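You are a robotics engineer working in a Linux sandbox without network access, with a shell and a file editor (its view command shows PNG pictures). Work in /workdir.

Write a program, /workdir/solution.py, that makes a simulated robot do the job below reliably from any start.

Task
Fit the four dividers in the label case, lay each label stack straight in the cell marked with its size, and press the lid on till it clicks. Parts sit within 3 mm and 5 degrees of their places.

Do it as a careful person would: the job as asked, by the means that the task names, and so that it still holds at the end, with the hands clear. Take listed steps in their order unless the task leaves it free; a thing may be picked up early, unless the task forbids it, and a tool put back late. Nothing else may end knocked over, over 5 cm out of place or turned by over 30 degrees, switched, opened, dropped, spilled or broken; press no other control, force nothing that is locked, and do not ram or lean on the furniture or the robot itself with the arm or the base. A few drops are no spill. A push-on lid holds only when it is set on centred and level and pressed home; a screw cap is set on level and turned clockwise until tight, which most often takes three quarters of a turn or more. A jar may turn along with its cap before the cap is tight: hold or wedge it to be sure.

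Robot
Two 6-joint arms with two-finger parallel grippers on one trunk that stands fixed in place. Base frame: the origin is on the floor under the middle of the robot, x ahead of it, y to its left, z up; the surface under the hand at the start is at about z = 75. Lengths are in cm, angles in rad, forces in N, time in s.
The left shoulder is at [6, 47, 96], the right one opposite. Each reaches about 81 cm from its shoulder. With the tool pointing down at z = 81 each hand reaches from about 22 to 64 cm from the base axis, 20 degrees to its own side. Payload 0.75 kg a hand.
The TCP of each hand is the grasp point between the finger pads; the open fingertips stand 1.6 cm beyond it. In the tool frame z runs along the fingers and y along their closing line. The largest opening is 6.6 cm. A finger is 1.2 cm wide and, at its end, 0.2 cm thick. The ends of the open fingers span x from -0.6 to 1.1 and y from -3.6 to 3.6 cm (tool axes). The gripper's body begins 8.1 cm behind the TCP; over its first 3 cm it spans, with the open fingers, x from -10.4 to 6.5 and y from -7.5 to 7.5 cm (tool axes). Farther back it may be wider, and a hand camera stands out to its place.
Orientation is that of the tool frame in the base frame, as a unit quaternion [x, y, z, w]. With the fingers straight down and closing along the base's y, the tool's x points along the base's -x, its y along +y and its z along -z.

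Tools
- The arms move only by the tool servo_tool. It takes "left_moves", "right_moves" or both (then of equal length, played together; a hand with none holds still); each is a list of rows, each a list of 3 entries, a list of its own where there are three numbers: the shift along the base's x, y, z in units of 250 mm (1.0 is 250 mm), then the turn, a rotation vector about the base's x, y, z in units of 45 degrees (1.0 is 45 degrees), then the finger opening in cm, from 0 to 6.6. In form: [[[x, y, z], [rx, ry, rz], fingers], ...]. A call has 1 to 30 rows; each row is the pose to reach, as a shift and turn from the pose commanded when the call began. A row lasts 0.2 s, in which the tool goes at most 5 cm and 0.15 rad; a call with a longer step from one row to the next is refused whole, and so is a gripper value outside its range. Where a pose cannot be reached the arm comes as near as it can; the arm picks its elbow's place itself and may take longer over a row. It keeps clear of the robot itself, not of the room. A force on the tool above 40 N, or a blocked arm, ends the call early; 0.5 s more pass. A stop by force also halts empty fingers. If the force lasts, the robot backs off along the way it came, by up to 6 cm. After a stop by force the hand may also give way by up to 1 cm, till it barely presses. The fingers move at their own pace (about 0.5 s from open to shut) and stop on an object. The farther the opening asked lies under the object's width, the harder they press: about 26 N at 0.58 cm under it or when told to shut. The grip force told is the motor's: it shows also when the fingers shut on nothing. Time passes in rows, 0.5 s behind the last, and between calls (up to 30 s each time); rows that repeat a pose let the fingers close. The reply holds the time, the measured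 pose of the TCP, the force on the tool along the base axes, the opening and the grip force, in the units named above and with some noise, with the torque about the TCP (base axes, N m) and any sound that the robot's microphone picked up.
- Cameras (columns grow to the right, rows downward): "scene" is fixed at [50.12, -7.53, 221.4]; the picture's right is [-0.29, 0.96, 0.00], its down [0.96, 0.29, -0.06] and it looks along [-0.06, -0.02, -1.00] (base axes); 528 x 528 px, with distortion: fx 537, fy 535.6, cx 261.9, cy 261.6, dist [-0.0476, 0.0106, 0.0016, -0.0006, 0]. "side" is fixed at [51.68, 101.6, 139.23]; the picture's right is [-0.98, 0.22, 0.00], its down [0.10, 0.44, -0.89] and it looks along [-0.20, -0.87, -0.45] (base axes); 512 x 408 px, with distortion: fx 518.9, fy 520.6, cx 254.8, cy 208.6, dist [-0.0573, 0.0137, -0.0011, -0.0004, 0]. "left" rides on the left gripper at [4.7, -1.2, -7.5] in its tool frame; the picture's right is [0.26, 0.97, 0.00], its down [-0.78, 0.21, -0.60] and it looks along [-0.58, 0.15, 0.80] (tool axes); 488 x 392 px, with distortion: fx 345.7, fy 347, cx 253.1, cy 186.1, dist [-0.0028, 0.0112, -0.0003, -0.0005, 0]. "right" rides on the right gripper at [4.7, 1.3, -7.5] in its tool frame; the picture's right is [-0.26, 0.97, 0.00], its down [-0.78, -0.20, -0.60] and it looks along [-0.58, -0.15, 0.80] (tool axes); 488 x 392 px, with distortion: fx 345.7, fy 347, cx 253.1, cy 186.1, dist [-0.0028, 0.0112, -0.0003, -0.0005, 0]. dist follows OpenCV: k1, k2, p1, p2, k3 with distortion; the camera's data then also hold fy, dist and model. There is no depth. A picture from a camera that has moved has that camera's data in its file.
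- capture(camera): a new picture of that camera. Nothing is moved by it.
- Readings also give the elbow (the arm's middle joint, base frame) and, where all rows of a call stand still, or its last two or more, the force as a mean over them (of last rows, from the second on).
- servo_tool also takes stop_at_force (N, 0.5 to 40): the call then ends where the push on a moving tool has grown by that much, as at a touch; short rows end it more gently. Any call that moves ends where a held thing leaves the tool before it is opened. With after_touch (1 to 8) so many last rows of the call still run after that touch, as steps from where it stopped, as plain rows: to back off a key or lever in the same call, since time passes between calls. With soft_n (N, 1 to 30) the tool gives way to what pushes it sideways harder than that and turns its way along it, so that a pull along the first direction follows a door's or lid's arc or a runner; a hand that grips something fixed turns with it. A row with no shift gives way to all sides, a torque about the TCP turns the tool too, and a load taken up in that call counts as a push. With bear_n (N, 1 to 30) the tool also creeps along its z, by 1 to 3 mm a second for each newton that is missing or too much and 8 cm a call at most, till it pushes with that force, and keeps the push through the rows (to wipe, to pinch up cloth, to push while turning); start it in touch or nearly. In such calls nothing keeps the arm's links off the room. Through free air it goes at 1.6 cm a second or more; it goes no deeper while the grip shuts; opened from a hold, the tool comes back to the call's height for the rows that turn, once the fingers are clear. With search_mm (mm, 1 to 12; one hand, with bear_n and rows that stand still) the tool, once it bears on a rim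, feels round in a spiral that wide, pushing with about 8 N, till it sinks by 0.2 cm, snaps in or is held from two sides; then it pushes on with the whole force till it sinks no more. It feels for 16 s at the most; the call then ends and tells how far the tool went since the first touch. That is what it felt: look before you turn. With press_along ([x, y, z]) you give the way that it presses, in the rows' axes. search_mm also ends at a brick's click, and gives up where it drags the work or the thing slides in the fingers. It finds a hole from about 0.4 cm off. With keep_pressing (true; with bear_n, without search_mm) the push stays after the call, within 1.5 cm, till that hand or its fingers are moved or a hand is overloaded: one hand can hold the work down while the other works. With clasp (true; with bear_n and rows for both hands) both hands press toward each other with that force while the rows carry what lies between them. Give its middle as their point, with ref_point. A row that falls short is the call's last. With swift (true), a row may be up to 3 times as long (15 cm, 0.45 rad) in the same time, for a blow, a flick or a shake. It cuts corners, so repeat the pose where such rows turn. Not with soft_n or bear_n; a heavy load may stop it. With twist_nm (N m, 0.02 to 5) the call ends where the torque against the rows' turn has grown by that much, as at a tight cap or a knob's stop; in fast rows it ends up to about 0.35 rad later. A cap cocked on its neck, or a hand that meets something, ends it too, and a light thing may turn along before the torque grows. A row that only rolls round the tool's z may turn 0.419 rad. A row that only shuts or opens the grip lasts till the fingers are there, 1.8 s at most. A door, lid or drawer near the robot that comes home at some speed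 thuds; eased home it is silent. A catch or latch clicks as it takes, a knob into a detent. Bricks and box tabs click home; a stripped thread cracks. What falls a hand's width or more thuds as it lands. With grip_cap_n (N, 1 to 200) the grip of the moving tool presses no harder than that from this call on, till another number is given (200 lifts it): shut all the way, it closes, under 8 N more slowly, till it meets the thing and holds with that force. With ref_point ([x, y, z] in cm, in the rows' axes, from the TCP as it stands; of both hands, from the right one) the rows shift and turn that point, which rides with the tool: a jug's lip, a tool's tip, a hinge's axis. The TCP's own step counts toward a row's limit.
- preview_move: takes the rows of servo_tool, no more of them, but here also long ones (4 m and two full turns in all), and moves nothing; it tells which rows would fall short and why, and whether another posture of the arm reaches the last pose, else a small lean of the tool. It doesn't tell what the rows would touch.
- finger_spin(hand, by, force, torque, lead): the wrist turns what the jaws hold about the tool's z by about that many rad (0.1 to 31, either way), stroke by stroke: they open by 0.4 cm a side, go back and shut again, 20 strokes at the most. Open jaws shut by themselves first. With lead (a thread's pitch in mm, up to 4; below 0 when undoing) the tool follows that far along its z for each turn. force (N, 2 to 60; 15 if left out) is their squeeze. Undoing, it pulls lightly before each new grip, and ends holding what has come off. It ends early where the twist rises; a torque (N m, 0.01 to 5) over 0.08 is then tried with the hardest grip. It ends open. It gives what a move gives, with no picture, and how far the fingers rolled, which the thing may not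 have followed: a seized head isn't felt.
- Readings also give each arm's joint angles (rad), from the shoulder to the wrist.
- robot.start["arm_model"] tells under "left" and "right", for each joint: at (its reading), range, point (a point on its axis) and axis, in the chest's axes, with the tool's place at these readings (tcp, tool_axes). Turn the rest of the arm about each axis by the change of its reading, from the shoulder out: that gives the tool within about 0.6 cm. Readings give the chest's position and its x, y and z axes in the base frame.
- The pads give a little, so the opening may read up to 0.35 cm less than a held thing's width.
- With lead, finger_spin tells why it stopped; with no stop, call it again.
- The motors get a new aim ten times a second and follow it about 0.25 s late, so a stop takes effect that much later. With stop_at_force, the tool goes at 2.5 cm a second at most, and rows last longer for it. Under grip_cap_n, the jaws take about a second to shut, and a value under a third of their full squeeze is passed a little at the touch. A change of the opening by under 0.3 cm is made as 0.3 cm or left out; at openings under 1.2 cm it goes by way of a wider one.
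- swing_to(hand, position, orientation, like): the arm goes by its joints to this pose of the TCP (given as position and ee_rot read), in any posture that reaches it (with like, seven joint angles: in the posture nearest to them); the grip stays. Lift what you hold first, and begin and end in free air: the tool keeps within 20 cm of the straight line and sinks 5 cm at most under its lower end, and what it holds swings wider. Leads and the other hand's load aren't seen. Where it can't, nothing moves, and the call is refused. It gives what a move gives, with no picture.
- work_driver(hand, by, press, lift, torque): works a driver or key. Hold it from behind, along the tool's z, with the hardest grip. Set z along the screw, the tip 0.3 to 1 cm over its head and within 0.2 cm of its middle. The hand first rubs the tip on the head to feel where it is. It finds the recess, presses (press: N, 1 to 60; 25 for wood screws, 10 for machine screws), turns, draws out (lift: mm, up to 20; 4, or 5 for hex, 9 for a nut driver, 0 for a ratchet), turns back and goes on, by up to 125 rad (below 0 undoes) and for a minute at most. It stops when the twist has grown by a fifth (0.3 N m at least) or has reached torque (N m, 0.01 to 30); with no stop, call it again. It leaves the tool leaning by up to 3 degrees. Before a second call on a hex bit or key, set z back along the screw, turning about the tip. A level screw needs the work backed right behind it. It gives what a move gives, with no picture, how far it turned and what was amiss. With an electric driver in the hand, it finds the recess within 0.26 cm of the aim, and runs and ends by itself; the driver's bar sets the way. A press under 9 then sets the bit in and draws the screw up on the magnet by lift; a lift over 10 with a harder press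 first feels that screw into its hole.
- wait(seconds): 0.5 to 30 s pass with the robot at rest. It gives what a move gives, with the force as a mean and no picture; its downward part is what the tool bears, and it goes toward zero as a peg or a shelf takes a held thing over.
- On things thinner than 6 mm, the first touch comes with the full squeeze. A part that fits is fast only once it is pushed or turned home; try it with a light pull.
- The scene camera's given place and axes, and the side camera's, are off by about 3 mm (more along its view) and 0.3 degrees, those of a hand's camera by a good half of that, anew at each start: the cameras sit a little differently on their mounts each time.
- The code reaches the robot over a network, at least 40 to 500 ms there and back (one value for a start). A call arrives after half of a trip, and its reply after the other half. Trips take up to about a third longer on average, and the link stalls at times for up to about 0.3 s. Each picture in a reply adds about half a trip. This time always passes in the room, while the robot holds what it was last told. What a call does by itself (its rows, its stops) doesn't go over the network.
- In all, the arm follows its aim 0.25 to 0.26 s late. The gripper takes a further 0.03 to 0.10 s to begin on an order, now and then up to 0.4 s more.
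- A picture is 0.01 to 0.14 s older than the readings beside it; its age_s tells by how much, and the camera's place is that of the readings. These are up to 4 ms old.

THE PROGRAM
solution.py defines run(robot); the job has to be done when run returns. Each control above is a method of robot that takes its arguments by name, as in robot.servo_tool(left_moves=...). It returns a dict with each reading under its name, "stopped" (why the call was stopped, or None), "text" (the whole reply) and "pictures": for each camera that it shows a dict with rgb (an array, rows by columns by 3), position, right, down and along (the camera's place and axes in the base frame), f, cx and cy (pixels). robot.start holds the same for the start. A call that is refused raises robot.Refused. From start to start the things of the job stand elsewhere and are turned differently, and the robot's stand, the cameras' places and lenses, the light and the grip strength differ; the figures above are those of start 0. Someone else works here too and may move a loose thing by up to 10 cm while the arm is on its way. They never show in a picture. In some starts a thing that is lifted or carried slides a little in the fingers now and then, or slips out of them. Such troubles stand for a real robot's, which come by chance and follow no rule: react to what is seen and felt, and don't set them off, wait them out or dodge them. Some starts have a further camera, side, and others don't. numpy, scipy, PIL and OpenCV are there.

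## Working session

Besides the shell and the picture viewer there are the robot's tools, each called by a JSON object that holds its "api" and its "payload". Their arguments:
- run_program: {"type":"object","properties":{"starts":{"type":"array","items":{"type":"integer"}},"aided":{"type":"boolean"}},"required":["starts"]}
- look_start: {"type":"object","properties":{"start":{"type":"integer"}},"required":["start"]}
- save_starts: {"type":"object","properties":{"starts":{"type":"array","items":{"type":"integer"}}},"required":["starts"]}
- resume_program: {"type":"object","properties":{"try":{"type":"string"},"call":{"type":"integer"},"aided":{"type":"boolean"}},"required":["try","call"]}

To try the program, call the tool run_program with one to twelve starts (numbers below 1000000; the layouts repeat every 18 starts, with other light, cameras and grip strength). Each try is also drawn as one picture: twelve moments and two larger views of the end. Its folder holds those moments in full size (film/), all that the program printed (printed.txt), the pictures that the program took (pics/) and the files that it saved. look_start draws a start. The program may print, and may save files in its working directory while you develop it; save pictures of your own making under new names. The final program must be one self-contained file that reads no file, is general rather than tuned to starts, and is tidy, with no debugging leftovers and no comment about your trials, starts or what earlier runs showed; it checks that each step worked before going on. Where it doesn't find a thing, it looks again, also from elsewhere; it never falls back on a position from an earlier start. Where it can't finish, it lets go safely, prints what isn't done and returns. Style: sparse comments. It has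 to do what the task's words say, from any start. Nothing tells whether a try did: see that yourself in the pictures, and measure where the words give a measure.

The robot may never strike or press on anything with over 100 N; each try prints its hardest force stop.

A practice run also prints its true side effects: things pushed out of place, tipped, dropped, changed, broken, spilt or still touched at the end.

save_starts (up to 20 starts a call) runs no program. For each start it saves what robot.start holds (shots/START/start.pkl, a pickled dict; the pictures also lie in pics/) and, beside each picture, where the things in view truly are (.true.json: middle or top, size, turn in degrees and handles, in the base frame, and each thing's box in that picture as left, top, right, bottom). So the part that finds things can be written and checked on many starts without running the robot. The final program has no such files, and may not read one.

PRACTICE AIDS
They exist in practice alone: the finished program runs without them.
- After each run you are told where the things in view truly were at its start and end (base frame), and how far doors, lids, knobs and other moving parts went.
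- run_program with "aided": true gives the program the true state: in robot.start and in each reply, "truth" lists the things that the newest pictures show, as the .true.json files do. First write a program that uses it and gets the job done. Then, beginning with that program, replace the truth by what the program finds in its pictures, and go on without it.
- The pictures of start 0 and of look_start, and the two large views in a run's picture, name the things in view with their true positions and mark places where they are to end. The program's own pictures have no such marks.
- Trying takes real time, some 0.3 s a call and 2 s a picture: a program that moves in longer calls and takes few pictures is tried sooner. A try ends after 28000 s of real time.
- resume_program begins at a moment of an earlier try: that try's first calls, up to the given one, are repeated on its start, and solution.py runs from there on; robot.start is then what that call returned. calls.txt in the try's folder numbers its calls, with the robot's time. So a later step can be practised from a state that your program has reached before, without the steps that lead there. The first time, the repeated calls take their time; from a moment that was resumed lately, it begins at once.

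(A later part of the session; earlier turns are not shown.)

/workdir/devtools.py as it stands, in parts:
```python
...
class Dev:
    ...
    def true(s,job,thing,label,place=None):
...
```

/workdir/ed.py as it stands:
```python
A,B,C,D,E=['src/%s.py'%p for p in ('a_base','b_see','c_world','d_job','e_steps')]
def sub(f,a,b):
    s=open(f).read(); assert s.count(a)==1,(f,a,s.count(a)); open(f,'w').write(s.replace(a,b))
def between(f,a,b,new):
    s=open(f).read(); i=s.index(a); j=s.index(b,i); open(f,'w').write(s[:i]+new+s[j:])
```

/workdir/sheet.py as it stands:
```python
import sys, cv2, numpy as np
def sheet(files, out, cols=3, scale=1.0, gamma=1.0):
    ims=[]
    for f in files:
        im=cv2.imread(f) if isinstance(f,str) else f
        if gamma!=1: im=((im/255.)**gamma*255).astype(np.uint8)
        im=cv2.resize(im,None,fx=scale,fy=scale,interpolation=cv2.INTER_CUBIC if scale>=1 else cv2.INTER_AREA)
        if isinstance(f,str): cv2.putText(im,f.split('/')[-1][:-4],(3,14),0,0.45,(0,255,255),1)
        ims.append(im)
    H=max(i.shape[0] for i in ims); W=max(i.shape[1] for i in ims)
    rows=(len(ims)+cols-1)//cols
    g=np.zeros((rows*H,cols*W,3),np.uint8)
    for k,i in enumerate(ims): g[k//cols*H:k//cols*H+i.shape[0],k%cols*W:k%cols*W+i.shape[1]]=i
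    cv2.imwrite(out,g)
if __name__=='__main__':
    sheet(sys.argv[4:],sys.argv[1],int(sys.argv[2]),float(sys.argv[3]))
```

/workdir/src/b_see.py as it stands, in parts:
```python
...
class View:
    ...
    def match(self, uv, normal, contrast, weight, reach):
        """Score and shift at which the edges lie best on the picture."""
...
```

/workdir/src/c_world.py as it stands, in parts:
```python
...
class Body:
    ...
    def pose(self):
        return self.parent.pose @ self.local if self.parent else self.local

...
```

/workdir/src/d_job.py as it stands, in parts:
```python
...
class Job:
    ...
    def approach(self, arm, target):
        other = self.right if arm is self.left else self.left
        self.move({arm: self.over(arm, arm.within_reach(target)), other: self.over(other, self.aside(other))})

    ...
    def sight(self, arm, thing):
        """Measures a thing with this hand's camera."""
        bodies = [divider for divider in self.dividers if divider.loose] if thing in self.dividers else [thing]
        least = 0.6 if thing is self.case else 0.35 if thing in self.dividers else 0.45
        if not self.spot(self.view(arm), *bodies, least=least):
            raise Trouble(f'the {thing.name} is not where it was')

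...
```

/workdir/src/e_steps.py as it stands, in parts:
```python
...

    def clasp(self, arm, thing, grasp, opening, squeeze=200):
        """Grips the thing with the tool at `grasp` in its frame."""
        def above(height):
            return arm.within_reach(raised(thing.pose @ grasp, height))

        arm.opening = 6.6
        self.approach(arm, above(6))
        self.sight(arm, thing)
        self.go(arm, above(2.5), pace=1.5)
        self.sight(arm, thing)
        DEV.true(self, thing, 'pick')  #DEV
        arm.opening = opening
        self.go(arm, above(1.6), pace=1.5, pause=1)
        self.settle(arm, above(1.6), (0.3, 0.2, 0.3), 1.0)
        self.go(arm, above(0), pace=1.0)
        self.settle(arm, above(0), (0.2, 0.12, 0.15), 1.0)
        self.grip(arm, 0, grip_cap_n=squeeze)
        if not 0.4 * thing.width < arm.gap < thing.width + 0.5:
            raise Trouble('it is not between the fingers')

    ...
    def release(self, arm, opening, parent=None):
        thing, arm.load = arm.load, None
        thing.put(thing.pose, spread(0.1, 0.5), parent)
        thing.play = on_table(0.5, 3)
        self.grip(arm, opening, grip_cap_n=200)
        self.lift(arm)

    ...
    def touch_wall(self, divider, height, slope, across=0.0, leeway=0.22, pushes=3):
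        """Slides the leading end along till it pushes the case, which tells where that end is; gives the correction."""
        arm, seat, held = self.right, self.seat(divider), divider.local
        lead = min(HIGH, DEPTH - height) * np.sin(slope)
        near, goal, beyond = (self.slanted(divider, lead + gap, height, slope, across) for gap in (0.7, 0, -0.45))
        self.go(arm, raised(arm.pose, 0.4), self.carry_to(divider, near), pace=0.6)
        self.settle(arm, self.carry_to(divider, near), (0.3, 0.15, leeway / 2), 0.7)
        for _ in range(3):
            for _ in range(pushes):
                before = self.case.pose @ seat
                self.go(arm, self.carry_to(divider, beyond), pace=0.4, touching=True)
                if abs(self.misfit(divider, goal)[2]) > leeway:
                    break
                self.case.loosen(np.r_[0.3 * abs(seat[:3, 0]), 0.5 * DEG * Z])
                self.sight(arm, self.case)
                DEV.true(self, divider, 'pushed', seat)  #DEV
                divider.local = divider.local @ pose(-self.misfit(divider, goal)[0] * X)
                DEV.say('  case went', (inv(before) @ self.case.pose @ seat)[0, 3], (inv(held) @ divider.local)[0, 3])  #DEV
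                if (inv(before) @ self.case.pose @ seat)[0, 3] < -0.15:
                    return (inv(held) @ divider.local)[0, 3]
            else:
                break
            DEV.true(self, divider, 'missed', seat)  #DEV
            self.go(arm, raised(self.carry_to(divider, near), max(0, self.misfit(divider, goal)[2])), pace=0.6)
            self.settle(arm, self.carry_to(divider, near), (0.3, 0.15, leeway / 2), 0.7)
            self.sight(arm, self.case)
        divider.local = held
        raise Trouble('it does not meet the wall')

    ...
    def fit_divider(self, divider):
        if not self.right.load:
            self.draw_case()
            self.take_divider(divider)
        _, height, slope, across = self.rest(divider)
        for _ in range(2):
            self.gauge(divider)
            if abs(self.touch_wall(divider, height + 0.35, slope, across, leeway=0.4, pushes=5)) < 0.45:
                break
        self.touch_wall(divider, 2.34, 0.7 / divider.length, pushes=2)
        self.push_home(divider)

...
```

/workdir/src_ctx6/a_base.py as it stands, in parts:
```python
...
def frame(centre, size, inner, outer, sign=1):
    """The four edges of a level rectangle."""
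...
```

```bash
cd /workdir && awk '/^c107/,/^c220/' runs/018_start131/log.txt | cut -c1-150 | grep -v " l n"
```

```text
c107 == short divider 0
  t166 c109 r n36 [ 52.5 -32.1  88.1] err [-1.7  0.4 -0.6] [-1.6  2.3  0.7] F [ 7.  3. -1.] g 6.6  
  fit30 r short+short n267 share 0.94 rms 0.22 sur 1 hue 1.00 
  side true-est [-1.54 -0.47]
  t169 c111 r n13 [ 52.4 -23.6  83.6] err [-0.5  0.   1.2] [0.9 1.3 0.5] F [-0.  0.  2.] g 6.6  
  fit31 r short+short n126 share 0.64 rms 0.24 sur 1 hue 1.00 
  t171 c113 r n3 [ 52.5 -23.6  80. ] err [ 0.2  0.  -0.1] [-0.1  0.2  0. ] F [1. 1. 1.] g 6.6  
  fit32 r short+short n107 share 0.57 rms 0.34 sur 0 hue 1.00 
  pick true-est [-1.53 -0.47]
  t172 c115 r n1 [ 52.4 -23.6  79.1] err [-1.  -0.2 -0.5] [-0.   0.1  0.1] F [ 0. -0.  2.] g 1.96  
  t173 c116 r n2 [ 52.5 -23.6  77.6] err [0.6 0.4 1.1] [ 0.1 -0.1  0.2] F [-1. -0.  2.] g 1.96  
  t174 c117 r n1 [ 52.5 -23.6  77.6] err [0. 0. 0.] [0. 0. 0.] F [-3. -2.  4.] g 0.21  
  t176 c118 r n5 [ 52.7 -23.5  80.4] err [ 1.6  1.3 -1.6] [ 0.1 -0.   0.3] F [ 0. -0. -4.] g 0.21  
  t178 c119 r n8 [46.9 -4.2 83.2] err [ 0.4 -0.6 -4.2] [-0.5 -0.2 -0.3] F [-4. -6.  1.] g 0.21  
  fit33 r case n173 share 0.96 rms 0.20 sur 6 hue 1.00 
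  held [ 1.38 -1.12  5.72 -0.32 -3.47  0.25] true [ 1.4  -1.07  5.3 ] 0 4
  t179 c121 r n4 [47.1 -4.5 81. ] err [ 1.4 -3.8  1.5] [-0.2 -0.2 -0.2] F [1. 1. 1.] g 0.21  
  t180 c122 r n4 [46.9 -4.  79.8] err [-1.   0.6  0.3] [ 0.1  0.2 -0.1] F [-4. -6.  2.] g 0.21  
  t183 c124 r n1 [47.  -3.9 79.7] err [0.5 0.8 0.2] [ 0.1  0.1 -0.1] F [-4. -4.  2.] g 0.21  
  fit34 r case n119 share 1.00 rms 0.20 sur 1 hue 1.00 
  rest [-0.11  0.19 -0.05  0.29  0.14 -0.12]
  gauged [ 1.43 -0.81  2.24  0.29 -3.37 -0.11] true [ 1.48 -0.77  1.8 ] 0 3
  t184 c126 r n5 [46.  -4.  79.7] err [-1.9  0.7 -3.7] [ 0.   0.2 -0.1] F [ 7.  7. -2.] g 0.21  
  t185 c127 r n2 [46.3 -4.1 80.1] err [ 1.5 -0.3  0.3] [-0.1  0.1  0.3] F [ 1.  1. -3.] g 0.21  
  t187 c128 r n5 [45.3 -4.1 80.2] err [ 2.4 -1.1  1.3] [-0.1  0.  -0.4] F [ 6.  7. -2.] g 0.21  
  fit35 r case n119 share 1.00 rms 0.22 sur 1 hue 1.00 
  pushed [-0.11 -1.12  2.77 -0.1  -3.35 -0.45] true [-0.1  -1.05  2.3 ] 0 3
  case went -0.13 0.06
  t188 c130 r n2 [45.1 -4.1 80.2] err [ 2.5 -1.6  1.3] [-0.1  0.  -0.4] F [ 5.  6. -2.] g 0.21  
  fit36 r case n117 share 1.00 rms 0.21 sur 1 hue 1.00 
  pushed [-0.04 -1.17  2.74 -0.14 -3.33 -0.65] true [-0.17 -1.15  2.3 ] -1 3
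  case went -0.2 0.06
  t190 c132 r n5 [45.8 -2.9 80.5] err [-0.6  1.   3.2] [ 0.  -0.2 -0.1] F [-3. -6.  0.] g 0.21  
  t190 c133 r n1 [46.  -3.1 80.3] err [ 2.1 -0.5  1.2] [ 0.4 -0.2 -0.2] F [-0.  0.  1.] g 0.21  
  t191 c134 r n1 [45.9 -3.  80.2] err [ 0.8 -0.3 -0.2] [-0.   0.3  0.2] F [-4. -4.  2.] g 0.21  
  t193 c135 r n5 [44.7 -3.1 79.9] err [ 0.1 -1.7 -2.8] [-0.5  0.3 -0.1] F [ 6.  7. -3.] g 0.21  
  missed [-0.49 -0.19  2.41 -0.47 -2.43 -0.06] true [-0.05 -0.15  2.1 ] -1 2
  t194 c136 r n4 [45.8 -3.  80.1] err [-0.6 -0.3 -1.2] [-0.5  0.1  0.1] F [-5. -6.  1.] g 0.21  
  t195 c137 r n2 [45.8 -3.  79.8] err [-0.3 -0.3 -3.5] [ 0.   0.2 -0.2] F [ 6.  8. -2.] g 0.21  
  t196 c138 r n2 [45.8 -3.  80.1] err [ 0.  -0.3 -0.7] [-0.   0.1  0.3] F [ 1.  3. -4.] g 0.21  
  fit37 r case n119 share 1.00 rms 0.29 sur 28 hue 0.99 
  t198 c140 r n6 [44.6 -3.1 80.3] err [ 1.6 -1.4  1.4] [ 0.1 -0.3 -0.5] F [ 6.  7. -2.] g 0.21  
  fit38 r case n115 share 1.00 rms 0.20 sur 3 hue 1.00 
  pushed [-0.06 -0.06  2.84  0.12 -2.95 -1.11] true [-0.05 -0.05  2.5 ] -1 3
  case went -0.25 0.01
    trim 1 [-0.01] -0.02
  t201 c143 r n6 [44.5 -3.  80. ] err [0.8 0.4 3.3] [ 0.3 -0.5 -0.2] F [-4. -5.  1.] g 0.21  
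  fit39 r case n107 share 1.00 rms 0.21 sur 2 hue 1.00 
  level [-0.05  0.05  2.47  0.33 -0.42 -0.61] true [0.   0.05 2.4 ] -1 1
    trim 1 [-0.02] 0.06
  t204 c146 r n4 [44.5 -3.1 79.5] err [-0.1 -0.9  2.7] [ 0.4 -0.2 -0.3] F [-1. -1.  2.] g 0.21  
    trim 1 [0.] -0.02
    trim 1 [-0.04] -0.13
    trim 1 [0.08] -0.04
  t209 c151 r n3 [44.6 -3.1 79.4] err [ 0.4 -0.3  5.6] [ 0.3 -0.4  0.1] F [-4. -4.  2.] g 0.21  
  down [ 0.05 -0.02  1.86  0.35 -0.37  0.06] [-3.5 -3.6  1.8]
short divider: it sticks above its place
  (trouble at call 151 )
c151 == short divider 1
  t210 c152 r n6 [44.6 -2.9 83.4] err [-0.   1.2  0.5] [ 0.3 -0.2  0.1] F [ 2.  1. -3.] g 0.21  
  t221 c154 r n47 [ 12.3 -22.1 101.4] err [ 3.2  2.4 16.1] [ 0.5  1.3 -0.6] F [1. 3. 0.] g 0.21  
case 0.86 [44.75 -6.  ] 0.0
rack 0.81 [ 52.25 -36.  ] 0.0
  t231 c157 r n42 [45.6 -4.2 82.3] err [ -3.2  -2.6 -13.1] [-1.4  0.6 -0.1] F [-5. -5.  1.] g 0.21  
  fit40 r case n151 share 1.00 rms 0.19 sur 1 hue 1.00 
  held [ 1.15 -1.19  4.83 -1.23 -2.75 -0.04] true [ 1.17 -1.13  4.5 ] 0 3
  t233 c159 r n3 [46.  -4.  80.7] err [ 0.1  0.1 -0.4] [-0.1  0.  -0. ] F [ 0. -0.  2.] g 0.21  
  t234 c160 r n2 [45.9 -4.1 79.8] err [-0.4 -0.6 -0.1] [-0.2  0.  -0.1] F [-2. -1.  2.] g 0.21  
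  t236 c162 r n1 [46.  -4.1 79.7] err [-0.1  0.5 -0.2] [ 0.1 -0.   0.1] F [-1.  1.  5.] g 0.21  
  fit41 r case n110 share 1.00 rms 0.19 sur 1 hue 1.00 
  rest [ 0.01 -0.02 -0.02 -0.1  -0.27  0.05]
  gauged [ 1.54 -1.02  2.25 -0.1  -3.37  0.04] true [ 1.46 -1.02  1.8 ] 0 4
  t237 c164 r n4 [45.  -4.1 79.9] err [-0.5 -0.3 -2.2] [-0.1  0.1 -0. ] F [ 4.  7. -2.] g 0.21  
  t238 c165 r n2 [45.2 -4.  80.3] err [0.7 1.1 2.4] [-0.3 -0.1  0.3] F [-0. -1. -4.] g 0.21  
  t239 c166 r n2 [45.1 -4.1 80.1] err [-0.3 -0.5  0. ] [-0.1  0.1 -0.1] F [ 4.  7. -3.] g 0.21  
  t241 c167 r n4 [44.1 -4.2 80. ] err [ 2.  -1.6 -0.4] [-0.  -0.2 -0.2] F [ 6.  7. -2.] g 0.21  
  fit42 r case n118 share 1.00 rms 0.20 sur 2 hue 1.00 
  pushed [-0.03 -1.14  2.62 -0.02 -3.51 -0.61] true [-0.1  -1.15  2.1 ] -1 4
  case went -0.25 -0.01
  t243 c169 r n6 [44.9 -3.  80.3] err [0.4 0.3 1.1] [ 0.5 -0.1  0.2] F [-4. -6.  1.] g 0.21  
  t244 c170 r n5 [44.  -3.4 80. ] err [ 2.4 -2.7 -1.9] [-0.3 -0.1 -0.2] F [ 6.  7. -3.] g 0.21  
  fit43 r case n117 share 1.00 rms 0.21 sur 1 hue 1.00 
  pushed [-0.04 -0.26  2.51 -0.38 -2.76 -0.69] true [-0.1  -0.25  2.1 ] 0 3
  case went -0.22 -0.0
    trim 1 [-0.1] 0.06
  t248 c174 r n5 [43.8 -3.2 79.7] err [-0.  -1.   0.7] [ 0.  -0.4 -0.1] F [-3. -4.  1.] g 0.21  
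  fit44 r case n109 share 1.00 rms 0.22 sur 3 hue 1.00 
  level [-0.04 -0.13  2.22  0.01 -0.36 -0.41] true [-0.05 -0.15  2.1 ] -1 1
    trim 2 [0.] 0.17
  t252 c178 r n4 [43.8 -3.3 79.1] err [-0.5 -1.8 -1.4] [-0.4  0.   0.1] F [-2. -3.  2.] g 0.21  
    trim 1 [0.01] 0.36
    trim 1 [0.02] 0.01
    trim 1 [0.13] -0.01
  t258 c185 r n2 [43.9 -3.2 78.8] err [ 0.2 -0.7 -0.1] [-0.   0.  -0.2] F [-4. -5.  1.] g 0.21  
  t259 c186 r n2 [43.9 -3.1 78.5] err [ 0.5 -0.5  1.1] [-0.   0.  -0.2] F [-3. -5.  2.] g 0.21  
  t260 c187 r n2 [43.9 -3.1 78.1] err [ 0.  -0.6  0.9] [-0.1 -0.2 -0.5] F [1. 1. 1.] g 0.21  
  t261 c188 r n3 [43.8 -3.2 77.5] err [-0.6 -1.6  1.2] [-0.2 -0.1 -0.4] F [-0. -1.  5.] g 0.21  
  down [-0.02 -0.13  0.01 -0.05 -0.19 -0.18] [ 0.1 -0.3 12.7]
  t263 c190 r n1 [43.8 -3.2 77.5] err [-0.1  0.  -0.2] [-0.  0. -0.] F [1. 2. 6.] g 0.21  
  t265 c191 r n1 [43.7 -3.4 77.3] err [0. 0. 0.] [0. 0. 0.] F [1. 1. 1.] g 1.3  
  t266 c192 r n5 [43.7 -3.4 80.1] err [-0.1 -0.3 -1.8] [-0.3 -0.  -0.2] F [ 0.  1. -3.] g 1.3  
c192 == short divider 0
  t270 c193 r n15 [ 52.3 -39.1  88.8] err [0.6 4.2 6.4] [-0.9 -0.2 -0.5] F [ 6.  2. -2.] g 6.6  
  fit45 r short n128 share 0.88 rms 0.23 sur 2 hue 1.00 
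  side true-est [-1.55 -0.53]
  t273 c195 r n13 [ 52.2 -30.8  83.7] err [-2.5 -2.2  1.7] [0.5 1.3 0.3] F [-0. -0.  2.] g 6.6  
  fit46 r short n100 share 0.32 rms 0.67 sur 4 hue 1.00 FAIL
  fit47 r short n100 share 0.45 rms 0.55 sur 2 hue 1.00 
  t275 c197 r n3 [ 52.3 -30.9  79.8] err [-0.7  0.6 -1.9] [-0.1  0.2  0.4] F [ 1. -1.  1.] g 6.6  
  fit48 r short n99 share 0.25 rms 0.55 sur 0 hue 1.00 FAIL
  fit49 r short n111 share 0.57 rms 0.30 sur 3 hue 1.00 
  pick true-est [-0.46 -0.48]
  t276 c199 r n2 [ 51.3 -30.7  79.1] err [-0.  -0.4 -0.5] [-0.  -0.2 -0.2] F [ 5.  3. -2.] g 2.01  
  t278 c200 r n3 [ 51.1 -30.7  77.5] err [-2.  -0.6 -0.5] [0.1 0.3 0.1] F [-1. -1.  2.] g 2.01  
  t279 c201 r n1 [ 51.2 -30.7  77.5] err [0. 0. 0.] [0. 0. 0.] F [0. 0. 4.] g 0.21  
  t281 c202 r n5 [ 51.5 -30.5  80.5] err [2.5 1.9 0.1] [ 0.3 -0.5  0.2] F [-0.  0. -4.] g 0.21  
  t283 c203 r n9 [45.3 -8.3 83.1] err [ 0.2 -1.4 -4.2] [-0.8  0.2 -0.1] F [-3. -5.  1.] g 0.21  
  fit50 r case n170 share 1.00 rms 0.20 sur 2 hue 1.00 
  held [ 1.59  0.94  5.68 -0.72 -3.13  0.33] true [2.6  0.95 5.4 ] 1 3
  t284 c205 r n4 [45.3 -8.4 80.8] err [ 0.7 -1.3  1.1] [-0.2 -0.3 -0.3] F [0. 0. 2.] g 0.21  
  t286 c206 r n3 [45.1 -8.2 79.6] err [-1.2  0.6 -0.7] [0.3 0.2 0. ] F [-1.  1.  2.] g 0.21  
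  t288 c208 r n1 [45.1 -8.2 79.6] err [-0.2  0.2 -0.3] [ 0.2 -0.1  0. ] F [-1.  0.  9.] g 0.21  
  fit51 r case n111 share 1.00 rms 0.25 sur 1 hue 1.00 
  rest [-0.14  0.11 -0.1   0.52 -0.08  0.38]
  gauged [ 1.4   1.11  2.24  0.51 -3.37  0.39] true [2.4  1.15 1.8 ] 0 4
  t289 c210 r n4 [44.3 -8.3 79.8] err [-0.8 -0.2 -1.6] [0.1 0.4 0.4] F [ 4.  5. -3.] g 0.21  
  t291 c211 r n4 [43.4 -8.4 80. ] err [ 1.3 -0.9  0.7] [ 0.1 -0.1 -0.3] F [ 4.  6. -2.] g 0.21  
  fit52 r case n101 share 0.97 rms 0.30 sur 1 hue 1.00 
  pushed [-0.32  0.89  2.71  0.06 -3.48 -0.31] true [0.7  0.85 2.3 ] 0 4
  case went -0.04 0.27
  t292 c213 r n2 [43.1 -8.4 80. ] err [ 1.3 -1.   0.7] [-0.1 -0.1 -0.2] F [ 3.  6. -3.] g 0.21  
  fit53 r case n102 share 0.96 rms 0.23 sur 0 hue 1.00 
  pushed [-0.35  0.89  2.67 -0.04 -3.44 -0.3 ] true [0.4  0.85 2.2 ] 0 4
  case went -0.01 0.58
  t293 c215 r n2 [42.8 -8.4 80. ] err [ 1.7 -1.2  0.6] [-0.  -0.1 -0.3] F [ 4.  5. -3.] g 0.21  
  fit54 r case n108 share 0.96 rms 0.21 sur 0 hue 1.00 
  pushed [-0.35  0.89  2.64 -0.05 -3.39 -0.31] true [0.1  0.85 2.2 ] 0 4
  case went 0.03 0.9
  t294 c217 r n2 [42.5 -8.4 80. ] err [ 1.7 -0.5  1.2] [ 0.1  0.  -0.4] F [ 5.  6. -2.] g 0.21  
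  fit55 r case n117 share 0.93 rms 0.24 sur 1 hue 1.00 
  pushed [-0.27  0.92  2.74  0.06 -3.35 -0.34] true [-0.1   0.95  2.3 ] 0 4
  case went -0.05 1.12
  t295 c219 r n2 [42.4 -8.5 80. ] err [ 3.4 -2.6  1.5] [ 0.1 -0.1 -0.6] F [ 4.  5. -1.] g 0.21  
  fit56 r case n116 share 0.91 rms 0.21 sur 1 hue 0.94 
  pushed [-0.05  0.77  2.75  0.07 -3.47 -0.46] true [-0.1   0.75  2.2 ] 0 4
  case went -0.1 1.13
short divider: it does not meet the wall
  (trouble at call 220 )
c220 == short divider 1
```

```bash
cd /workdir && python sheet.py /tmp/s.jpg 2 0.75 runs/018_start131/fits/0{45,46,48,49}.jpg
```

```text
(no output)
```

View /tmp/s.jpg

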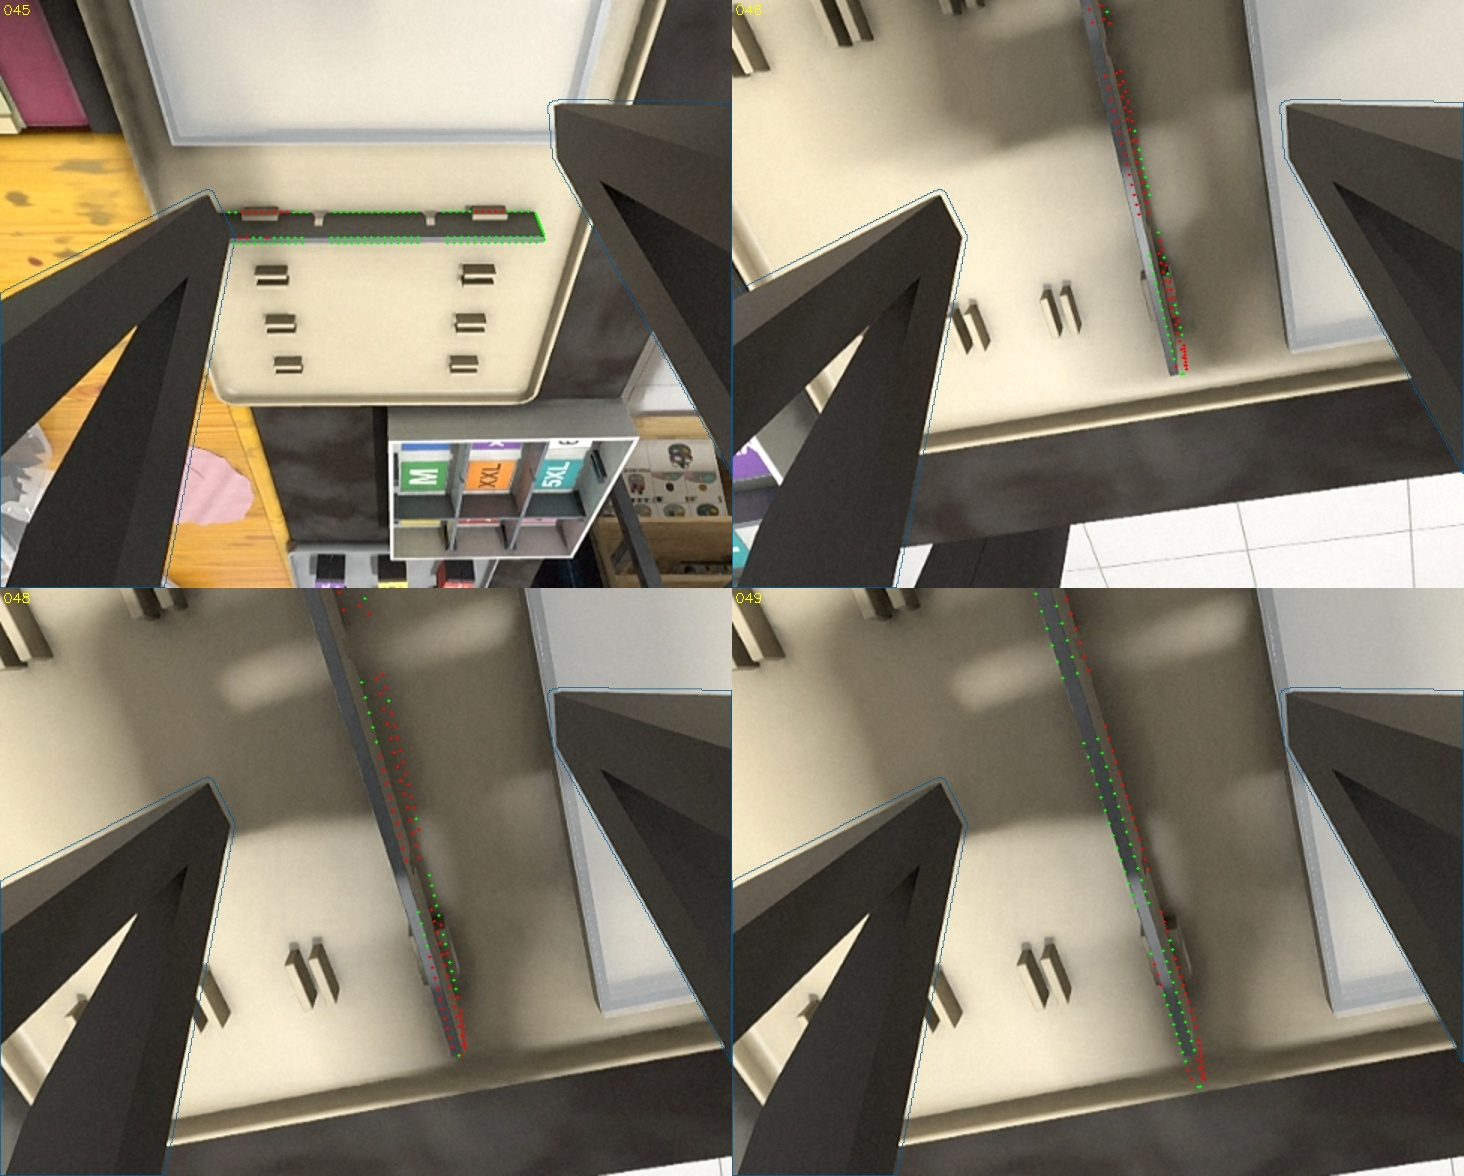

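```bash
cd /workdir && python - <<'E'
from ed import *
sub(E,'''    def clasp(self, arm, thing, grasp, opening, squeeze=200):
        """Grips the thing with the tool at `grasp` in its frame."""''','''    def clasp(self, arm, thing, grasp, opening, squeeze=200):
        """Grips the thing with the tool at `grasp` in its frame."""''')
sub(E,'''        self.approach(arm, above(6))
        self.sight(arm, thing)
        self.go(arm, above(2.5), pace=1.5)
        self.sight(arm, thing)
''','''        thin = thing in self.dividers  # these show only from beside
        self.approach(arm, above(6) @ pose(4 * thin * Y))
        self.sight(arm, thing)
        self.go(arm, above(2.5), pace=1.5)
        if not thin:
            self.sight(arm, thing)
''')
sub(E,'for gap in (0.7, 0, -0.45))','for gap in (0.7, 0, -0.5))')
sub(E,'[0, 3] < -0.15:','[0, 3] < -0.11:')
sub(E,'leeway=0.4, pushes=5','leeway=0.4, pushes=6')
E
awk '/== M 0/,/== XXXL 0|== S 0|== L 0|== XL 0|== XXL 0/' runs/017_start112/log.txt | cut -c1-150 | grep -v " l n" | head -120
```

```text
c414 == M 0
  t542 c415 r n9 [ 34.2 -35.3  92.8] err [ 2.2  1.5 12.8] [ 0.9 -1.2 -0.1] F [ 4.  0. -0.] g 6.61  
  fit114 l M n65 share 0.70 rms 0.29 sur 3 hue 1.00 
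  fit115 l M n71 share 0.61 rms 0.43 sur 0 hue 1.00 
  pick true-est [-0.64  0.54]
  fit116 l M n60 share 0.69 rms 0.43 sur 0 hue 1.00 
  t558 c428 r n13 [42.   2.6 83. ] err [ -5.1  -3.1 -15.3] [-1.5  0.8  0.8] F [-2. -2.  2.] g 6.61  
  fit117 r M n76 share 0.72 rms 0.47 sur 1 hue 1.00 
  t559 c430 r n2 [43.   2.6 81.2] err [ 3.7 -1.8  1.3] [ 0.3 -0.1 -0.4] F [2. 2. 2.] g 6.61  
  fit118 r M n60 share 0.81 rms 0.31 sur 1 hue 1.00 
  pick true-est [-0.51  0.66]
  t560 c432 r n1 [42.6  2.8 80.1] err [-0.2 -0.  -0.5] [ 0.1  0.1 -0.2] F [-3. -3.  2.] g 3.81  
  t562 c433 r n2 [42.6  2.7 78.5] err [-0.9 -0.7 -0.2] [-0.3  0.2 -0.2] F [-2. -2.  1.] g 3.81  
  t563 c434 r n1 [42.5  2.7 78.5] err [0. 0. 0.] [0. 0. 0.] F [-3. -3.  2.] g 2.66  
  t565 c435 r n5 [42.6  2.9 81.2] err [ 0.9  1.8 -2.5] [0.1 0.1 0.2] F [ 1.  2. -3.] g 2.66  
  t567 c436 r n8 [ 55.  -15.   84.2] err [2.4 1.7 2.3] [ 0.3  0.2 -0.2] F [ 8.  5. -2.] g 2.66  
  fit119 r case n141 share 0.77 rms 0.32 sur 3 hue 0.99 
  fit120 r M n60 share 0.49 rms 0.49 sur 0 hue 1.00 FAIL
  fit121 r M n60 share 0.55 rms 0.42 sur 1 hue 1.00 
  rel [ 0.1   0.15  6.05 -4.35  0.59 -0.69] true [0.1  0.25 5.7 ] 0 0
  t569 c438 r n6 [ 54.5 -15.4  81.1] err [-2.9 -0.6  0.4] [-0.1  0.1 -0.3] F [3. 1. 0.] g 2.66  
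  t570 c439 r n2 [ 54.7 -15.2  81.2] err [-0.3  0.9  1.9] [ 0.4 -0.1  0.3] F [-5. -2.  1.] g 2.66  
  fit122 r case n126 share 0.90 rms 0.34 sur 0 hue 0.86 
  fit123 r M n60 share 0.46 rms 0.40 sur 0 hue 1.00 FAIL
  fit124 r M n61 share 0.56 rms 0.44 sur 1 hue 1.00 
  rel [-0.05  0.23  3.78  0.89 -0.02  0.17] true [-0.09  0.12  2.6 ] 1 5
  t573 c441 r n5 [ 54.7 -15.5  78.6] err [-1.1 -1.3  0.2] [ 0.  0. -0.] F [-2. -2.  3.] g 2.66  
  t574 c442 r n3 [ 55.  -15.3  78.4] err [2.4 1.6 6.6] [ 0.6 -0.7 -0. ] F [-6. -4.  7.] g 2.66  
  t575 c443 r n1 [ 55.  -15.2  78.4] err [2.7 1.8 6.5] [ 0.6 -0.7 -0.2] F [-4. -2.  9.] g 2.66  
  t576 c444 r n2 [ 55.1 -15.2  78.4] err [2.8 1.8 6.3] [ 0.7 -0.6 -0.2] F [ 3.  0. 12.] g 2.66  
  t577 c445 r n1 [ 55.  -15.3  78.4] err [2.2 1.4 6.2] [ 0.5 -0.5 -0.3] F [-1.  1. 12.] g 2.66  
  down [ 0.23  0.18  0.9   0.56 -0.4  -0.27] 0.27
M: something is in its way
  (trouble at call 445 )
c445 == M 1
  t578 c446 r n6 [ 54.4 -15.6  80.7] err [ -6.1  -3.4 -17.1] [-1.5  1.6  0.7] F [ 1.  1. -4.] g 2.66  
  t583 c447 r n19 [ 12.6 -22.1 101.4] err [ 6.2  2.1 16.6] [ 1.  -1.6  0.5] F [ 1.  4. -0.] g 2.66  
case 0.76 [ 50.   -13.75] -6.0
4XL 0.72 [48.25 21.  ] 12.0
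XXL 0.67 [54.75 21.5 ] 6.0
  t588 c449 r n15 [ 54.3 -15.9  81.3] err [ -5.8  -4.  -16.7] [-0.7  2.  -0.2] F [-3. -2.  1.] g 2.66  
  fit125 r case n98 share 1.00 rms 0.35 sur 1 hue 0.98 
  fit126 r M n61 share 0.33 rms 0.54 sur 0 hue 0.91 FAIL
  fit127 r M n61 share 0.49 rms 0.21 sur 3 hue 1.00 FAIL
  rel [-0.54 -0.63  3.75 -0.94  1.91  0.35] true [-0.5  -0.72  2.8 ] 1 2
  t590 c451 r n2 [ 54.9 -15.1  80.7] err [0.2 2.9 2.4] [-0.  -0.4  0.1] F [ 1. -0.  2.] g 2.66  
  t590 c452 r n1 [ 54.8 -15.3  80.5] err [-0.6  1.1  0.4] [ 0.  -0.3  0.2] F [1. 0. 2.] g 2.66  
  fit128 r case n110 share 0.99 rms 0.18 sur 0 hue 0.97 
  fit129 r M n60 share 0.69 rms 0.39 sur 4 hue 1.00 
  rel [-0.07  0.3   2.51 10.89 -0.11  0.45] true [-0.06 -0.07  2.1 ] 1 0
  t592 c454 r n3 [ 54.9 -14.9  79.4] err [-0.2  1.4  0.4] [ 0.3 -0.2  0.3] F [-7. -4.  1.] g 2.66  
  t593 c455 r n2 [ 55.  -14.9  78.9] err [1.4 1.5 5.1] [ 0.3 -0.4  0.2] F [1. 0. 5.] g 2.66  
  t594 c456 r n1 [ 55.  -15.1  78.7] err [ 1.4 -0.1  3.2] [ 0.1 -0.4 -0.1] F [3. 0. 7.] g 2.66  
  t595 c457 r n2 [ 55.1 -15.1  78.6] err [ 1.5 -0.7  2.3] [-0.1 -0.4 -0.2] F [-4. -2.  6.] g 2.66  
  t596 c458 r n1 [ 55.1 -15.2  78.5] err [ 1.5 -1.5  1.1] [ 0.1  0.2 -0. ] F [-7. -4.  5.] g 2.66  
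  t597 c459 r n2 [ 55.1 -15.2  78.4] err [ 1.7 -1.2  1.2] [ 0.1  0.2 -0.2] F [ 3. -1. 13.] g 2.66  
  down [ 0.18 -0.1   0.15  0.12  0.23 -0.19] 0.03
  t598 c460 r n1 [ 54.9 -15.1  78.1] err [0. 0. 0.] [0. 0. 0.] F [2. 0. 5.] g 3.04  
  t600 c461 r n5 [ 54.7 -15.1  80.3] err [-2.3  0.1 -7.5] [-0.2  0.8  0. ] F [ 3.  2. -2.] g 3.04  
  t601 c462 r n1 [ 54.8 -15.1  83.2] err [ 1.   0.5 -1.9] [-0.3 -0.3  0.1] F [ 0.  1. -3.] g 6.54  
  fit130 r case n224 share 0.82 rms 0.21 sur 5 hue 0.97 
  fit131 r M n46 share 0.77 rms 0.33 sur 11 hue 1.00 
placed [-0.29 -0.27  0.   -0.   -0.01 -1.17] true [-0.26 -0.28  0.  ] -2 0
M: it lies askew
  (trouble at call 463 )
c463 == M 2
  t605 c464 r n16 [ 12.5 -22.2 101.3] err [ 4.6  1.  15.8] [ 0.8 -1.1  0.4] F [0. 3. 2.] g 6.54  
case 0.77 [ 50.25 -13.75] -6.0
4XL 0.72 [48.25 21.  ] 12.0
XXL 0.67 [54.75 21.5 ] 6.0
  t610 c466 r n15 [ 54.8 -15.6  83.4] err [ -0.9  -3.2 -13. ] [-0.5  0.9 -0.3] F [2. 0. 3.] g 6.54  
  fit132 r M n46 share 0.83 rms 0.38 sur 0 hue 1.00 
  t611 c468 r n2 [ 54.5 -14.8  81.1] err [-3.9  2.5 -0.5] [-0.   0.4  0.2] F [2. 0. 2.] g 6.54  
  fit133 r M n46 share 0.79 rms 0.33 sur 0 hue 1.00 
  pick true-est [-0.13  0.86]
  t612 c470 r n1 [ 54.8 -15.2  80.3] err [-0.7 -0.7 -0.4] [-0.   0.1  0.1] F [-0.  0.  2.] g 3.25  
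  t613 c471 r n2 [ 54.8 -15.2  78.7] err [-0.7 -1.2  0.5] [ 0.1  0.  -0.3] F [2. 1. 1.] g 3.25  
  t614 c472 r n1 [ 54.8 -15.2  78.6] err [0. 0. 0.] [0. 0. 0.] F [ 2. -1.  4.] g 2.66  
  t616 c473 r n5 [ 54.8 -15.2  81.3] err [-0.   0.4 -3.5] [-0.5  0.2  0.1] F [ 1.  1. -3.] g 2.66  
  t616 c474 r n1 [ 55.2 -14.9  84. ] err [ 0.2  0.9 -0.5] [ 0.3 -0.1 -0.1] F [ 1. -0. -3.] g 2.66  
  fit134 r case n124 share 0.89 rms 0.25 sur 0 hue 1.00 
  fit135 r M n61 share 0.65 rms 0.47 sur 0 hue 1.00 
  rel [ 0.03  0.1   5.44  1.06 -0.03 -0.18] true [0.12 0.05 5.4 ] -1 0
  t618 c476 r n4 [ 55.2 -14.9  82. ] err [0.9 0.4 3.7] [ 0.6 -0.2  0.2] F [ 1. -0.  2.] g 2.66  
  t619 c477 r n2 [ 55.  -14.9  81.6] err [-1.1  0.1  0.2] [-0.3  0.2 -0.1] F [-7. -5.  0.] g 2.66  
  fit136 r case n105 share 0.99 rms 0.30 sur 0 hue 1.00 
  fit137 r M n61 share 0.69 rms 0.50 sur 0 hue 1.00 
  rel [-0.11 -0.04  3.   -0.38  0.13  0.01] true [-0.08  0.04  2.9 ] 0 1
  t621 c479 r n4 [ 55.  -15.   79.8] err [-1.4 -0.9  0.8] [-0.2 -0.  -0.1] F [1. 1. 2.] g 2.66  
  t622 c480 r n3 [ 55.1 -15.   78.8] err [-0.1 -0.7 -0.1] [-0.3 -0.1  0. ] F [-7. -4.  1.] g 2.66  
  down [ 0.   -0.09  0.19 -0.28 -0.13  0.04] 0.05
  t623 c481 r n1 [ 55.2 -15.   78.8] err [0. 0. 0.] [0. 0. 0.] F [-6. -3.  1.] g 3.04  
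  t624 c482 r n5 [ 55.2 -14.9  81.4] err [ 0.5  0.1 -4.6] [-0.   0.6 -0.1] F [ 0.  0. -3.] g 3.04  
  t626 c483 r n1 [ 55.3 -15.1  84.5] err [ 1.1 -1.1  1.6] [-0.1 -0.5 -0.1] F [ 1.  0. -4.] g 6.61  
  fit138 r case n229 share 0.84 rms 0.25 sur 0 hue 0.99 
  fit139 r M n46 share 0.75 rms 0.27 sur 0 hue 1.00 
placed [ 0.02 -0.05  0.   -0.    0.    0.38] true [ 0.03 -0.15  0.  ] 0 0
c484 == 4XL 0
  t629 c485 r n10 [ 34.3 -35.   93.1] err [ 3.4  4.1 15.3] [ 1.  -0.8  0. ] F [ 4.  0. -1.] g 6.61  
  fit140 l 4XL n65 share 0.90 rms 0.36 sur 3 hue 1.00 
  fit141 l 4XL n70 share 0.86 rms 0.44 sur 0 hue 1.00 
  pick true-est [-0.67  0.66]
  fit142 l 4XL n59 share 0.69 rms 0.30 sur 1 hue 1.00 
  t646 c498 r n13 [42.4  2.6 83.3] err [ -3.4  -2.8 -12.8] [-1.3  0.   0.3] F [-0.  2.  2.] g 6.61  
  fit143 r 4XL n76 share 0.96 rms 0.53 sur 1 hue 1.00 
  t647 c500 r n2 [43.2  2.5 81. ] err [ 2.9 -2.3 -0.1] [ 0.1  0.  -0.1] F [0. 1. 2.] g 6.61  
  fit144 r 4XL n60 share 0.94 rms 0.48 sur 0 hue 1.00 
  pick true-est [-0.44  0.58]
  t648 c502 r n1 [42.9  2.7 80. ] err [ 0.1 -0.5 -1.3] [-0.   0.4 -0.2] F [-0. -0.  2.] g 3.81  
  t649 c503 r n2 [42.9  2.8 78.6] err [-0.1  0.7  1. ] [ 0.2  0.1 -0.2] F [1. 1. 2.] g 3.81  
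  t650 c504 r n1 [42.7  2.8 78.3] err [0. 0. 0.] [0. 0. 0.] F [2. 2. 3.] g 2.66  
  t652 c505 r n5 [42.4  2.8 80.7] err [-2.9 -0.1 -5.4] [-0.7  0.2  0.1] F [ 1.  0. -3.] g 2.66  
  t654 c506 r n5 [45.9 -7.8 84.3] err [3.  0.2 5.3] [ 0.6 -0.1 -0.1] F [ 5.  7. -2.] g 2.66  
  fit145 r case n121 share 0.83 rms 0.24 sur 1 hue 1.00 
  fit146 r 4XL n58 share 0.51 rms 0.39 sur 0 hue 1.00 
  rel [ 0.26  0.03  6.05  1.04  0.14 -0.15] true [0.35 0.01 6.  ] -1 1
  t656 c508 r n5 [45.5 -7.7 81.5] err [-1.6  0.7  2.5] [ 0.7 -0.3  0.1] F [1. 2. 1.] g 2.66  
  fit147 r case n126 share 0.75 rms 0.38 sur 0 hue 0.88 
  fit148 r 4XL n58 share 0.68 rms 0.42 sur 0 hue 1.00 
  rel [-0.15  0.11  3.28  0.92 -0.14 -0.05] true [-0.06  0.07  3.2 ] 0 1
```

```bash
cd /workdir && python sheet.py /tmp/s.jpg 2 0.75 runs/017_start112/fits/{120,121,124,129}.jpg
```

```text
(no output)
```

View /tmp/s.jpg

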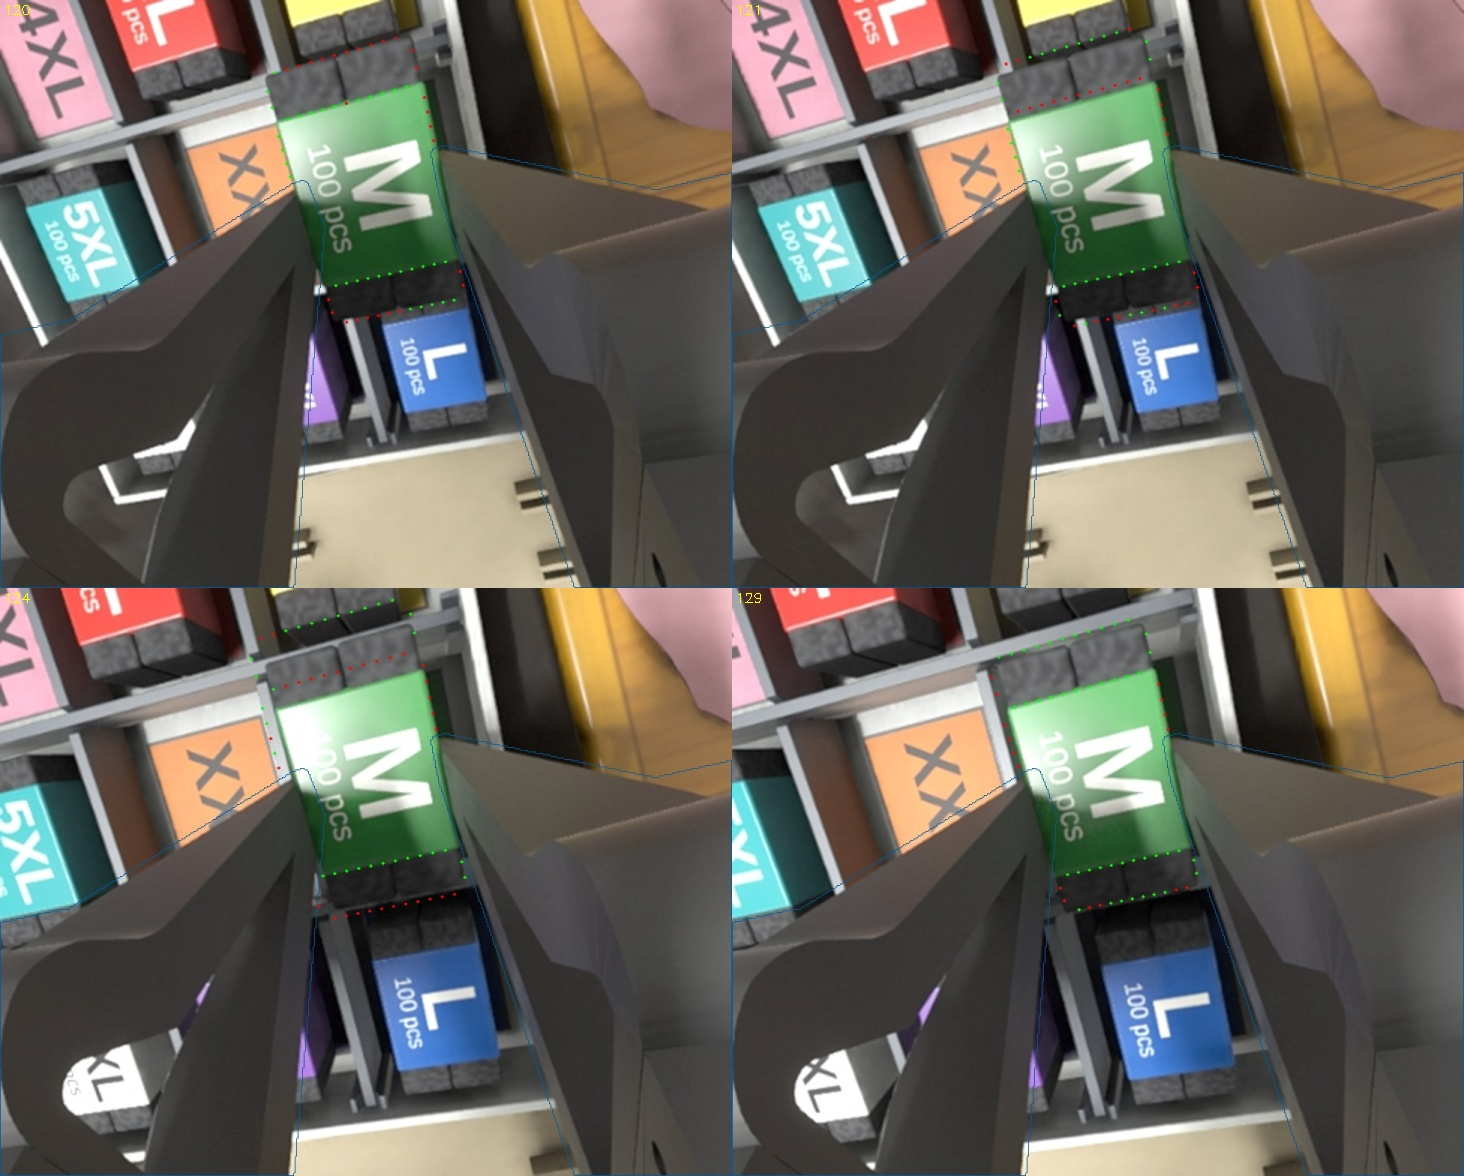

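```bash
cd /workdir && cat > t26.py <<'E'
import re,glob,sys,numpy as np
np.set_printoptions(precision=2,suppress=True,linewidth=200)
R=[]
for d in sum([glob.glob(f'runs/{r}_*') for r in sys.argv[1:]],[]):
    head='';rel=None
    for l in open(d+'/log.txt'):
        v=lambda s:np.array([float(x) for x in s.split()])
        if re.match(r'c\d+ ==',l): head=l.split()[2]
        elif head in('long','short','lid','case'): continue
        elif l.startswith('  rel'):
            m=re.findall(r'\[(.*?)\]',l)
            if len(m)>1: rel=v(m[1])[:2]-v(m[0])[:2]; relz=v(m[1])[2]-v(m[0])[2]
        elif l.startswith('  down'): down=v(re.findall(r'\[(.*?)\]',l)[0]); h=float(l.split()[-1])
        elif l.startswith('placed'):
            m=re.findall(r'\[(.*?)\]',l)
            if len(m)>1 and rel is not None:
                e,t=v(m[0]),v(m[1]); R.append(np.r_[rel,down[:2],t[:2]-down[:2]-rel,t[:2],e[:2]-t[:2],relz,h])
                if np.hypot(*t[:2])>.2: print(d,head,'rel err',rel,'down',down[:3],'h',h,'placed est',e[:2],'true',t[:2])
R=np.array(R); print(len(R),'\n relerr(2) down(2) release(2) true(2) checkerr(2) relz h'); print(R.mean(0)); print(R.std(0))
E
python t26.py 011 017
```

```text
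runs/011_start242 M rel err [ 0.02 -0.02] down [ 0.1  -0.01  0.06] h 0.09 placed est [-0.12 -0.12] true [-0.1  -0.19]
runs/011_start242 XXL rel err [ 0.03 -0.04] down [-0.02 -0.11  0.11] h -0.1 placed est [-0.13 -0.06] true [-0.2 -0.1]
runs/011_start112 S rel err [0.01 0.06] down [0.07 0.03 0.56] h 0.45 placed est [-0.34  0.04] true [-0.42  0.05]
runs/011_start112 6XL rel err [-0.09  0.04] down [-0.1 -0.1  0.1] h 0.09 placed est [ 0.2 -0.1] true [ 0.22 -0.16]
runs/011_start151 XL rel err [-0.04 -0.1 ] down [ 0.06 -0.   -0.1 ] h -0.1 placed est [-0.13 -0.06] true [-0.2 -0.1]
runs/011_start151 S rel err [-0.1  0. ] down [ 0.05 -0.06  0.47] h 0.44 placed est [-0.3  -0.08] true [-0.4 -0.1]
runs/011_start151 M rel err [-0.03 -0.12] down [-0.02  0.07  0.  ] h -0.02 placed est [-0.11 -0.02] true [-0.2 -0.1]
runs/011_start323 M rel err [-0.01  0.01] down [-0.06  0.07  0.39] h 0.46 placed est [-0.2   0.05] true [-0.29  0.04]
runs/011_start282 S rel err [ 0.07 -0.05] down [ 0.01 -0.05  0.14] h 0.2 placed est [-0.21 -0.18] true [-0.2  -0.28]
runs/011_start282 S rel err [-0.02 -0.21] down [0.07 0.03 0.07] h -0.1 placed est [-0.43 -0.04] true [-0.5  0. ]
runs/011_start282 5XL rel err [ 0.07 -0.06] down [-0.09 -0.1   0.33] h 0.37 placed est [-0.04 -0.14] true [-0.1 -0.2]
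runs/011_start282 XXXL rel err [0.01 0.04] down [0.18 0.05 0.1 ] h -0.1 placed est [0.21 0.1 ] true [0.2 0.1]
runs/011_start262 XXL rel err [ 0.01 -0.02] down [ 0.13  0.16 -0.03] h -0.1 placed est [0.18 0.17] true [0.2 0.2]
runs/017_start151 S rel err [-0.02  0.1 ] down [0.26 0.07 0.68] h 0.53 placed est [-0.24  0.05] true [-0.27  0.06]
runs/017_start112 S rel err [-0.08 -0.05] down [-0.07 -0.06  0.27] h 0.4 placed est [-0.22 -0.08] true [-0.21 -0.06]
runs/017_start112 M rel err [ 0.01 -0.37] down [ 0.18 -0.1   0.15] h 0.03 placed est [-0.29 -0.27] true [-0.26 -0.28]
88 
 relerr(2) down(2) release(2) true(2) checkerr(2) relz h
[-0.01 -0.01  0.03  0.02 -0.07 -0.01 -0.05 -0.01  0.04 -0.   -0.1   0.07]
[0.05 0.08 0.08 0.07 0.15 0.07 0.13 0.09 0.05 0.04 0.09 0.2 ]
```

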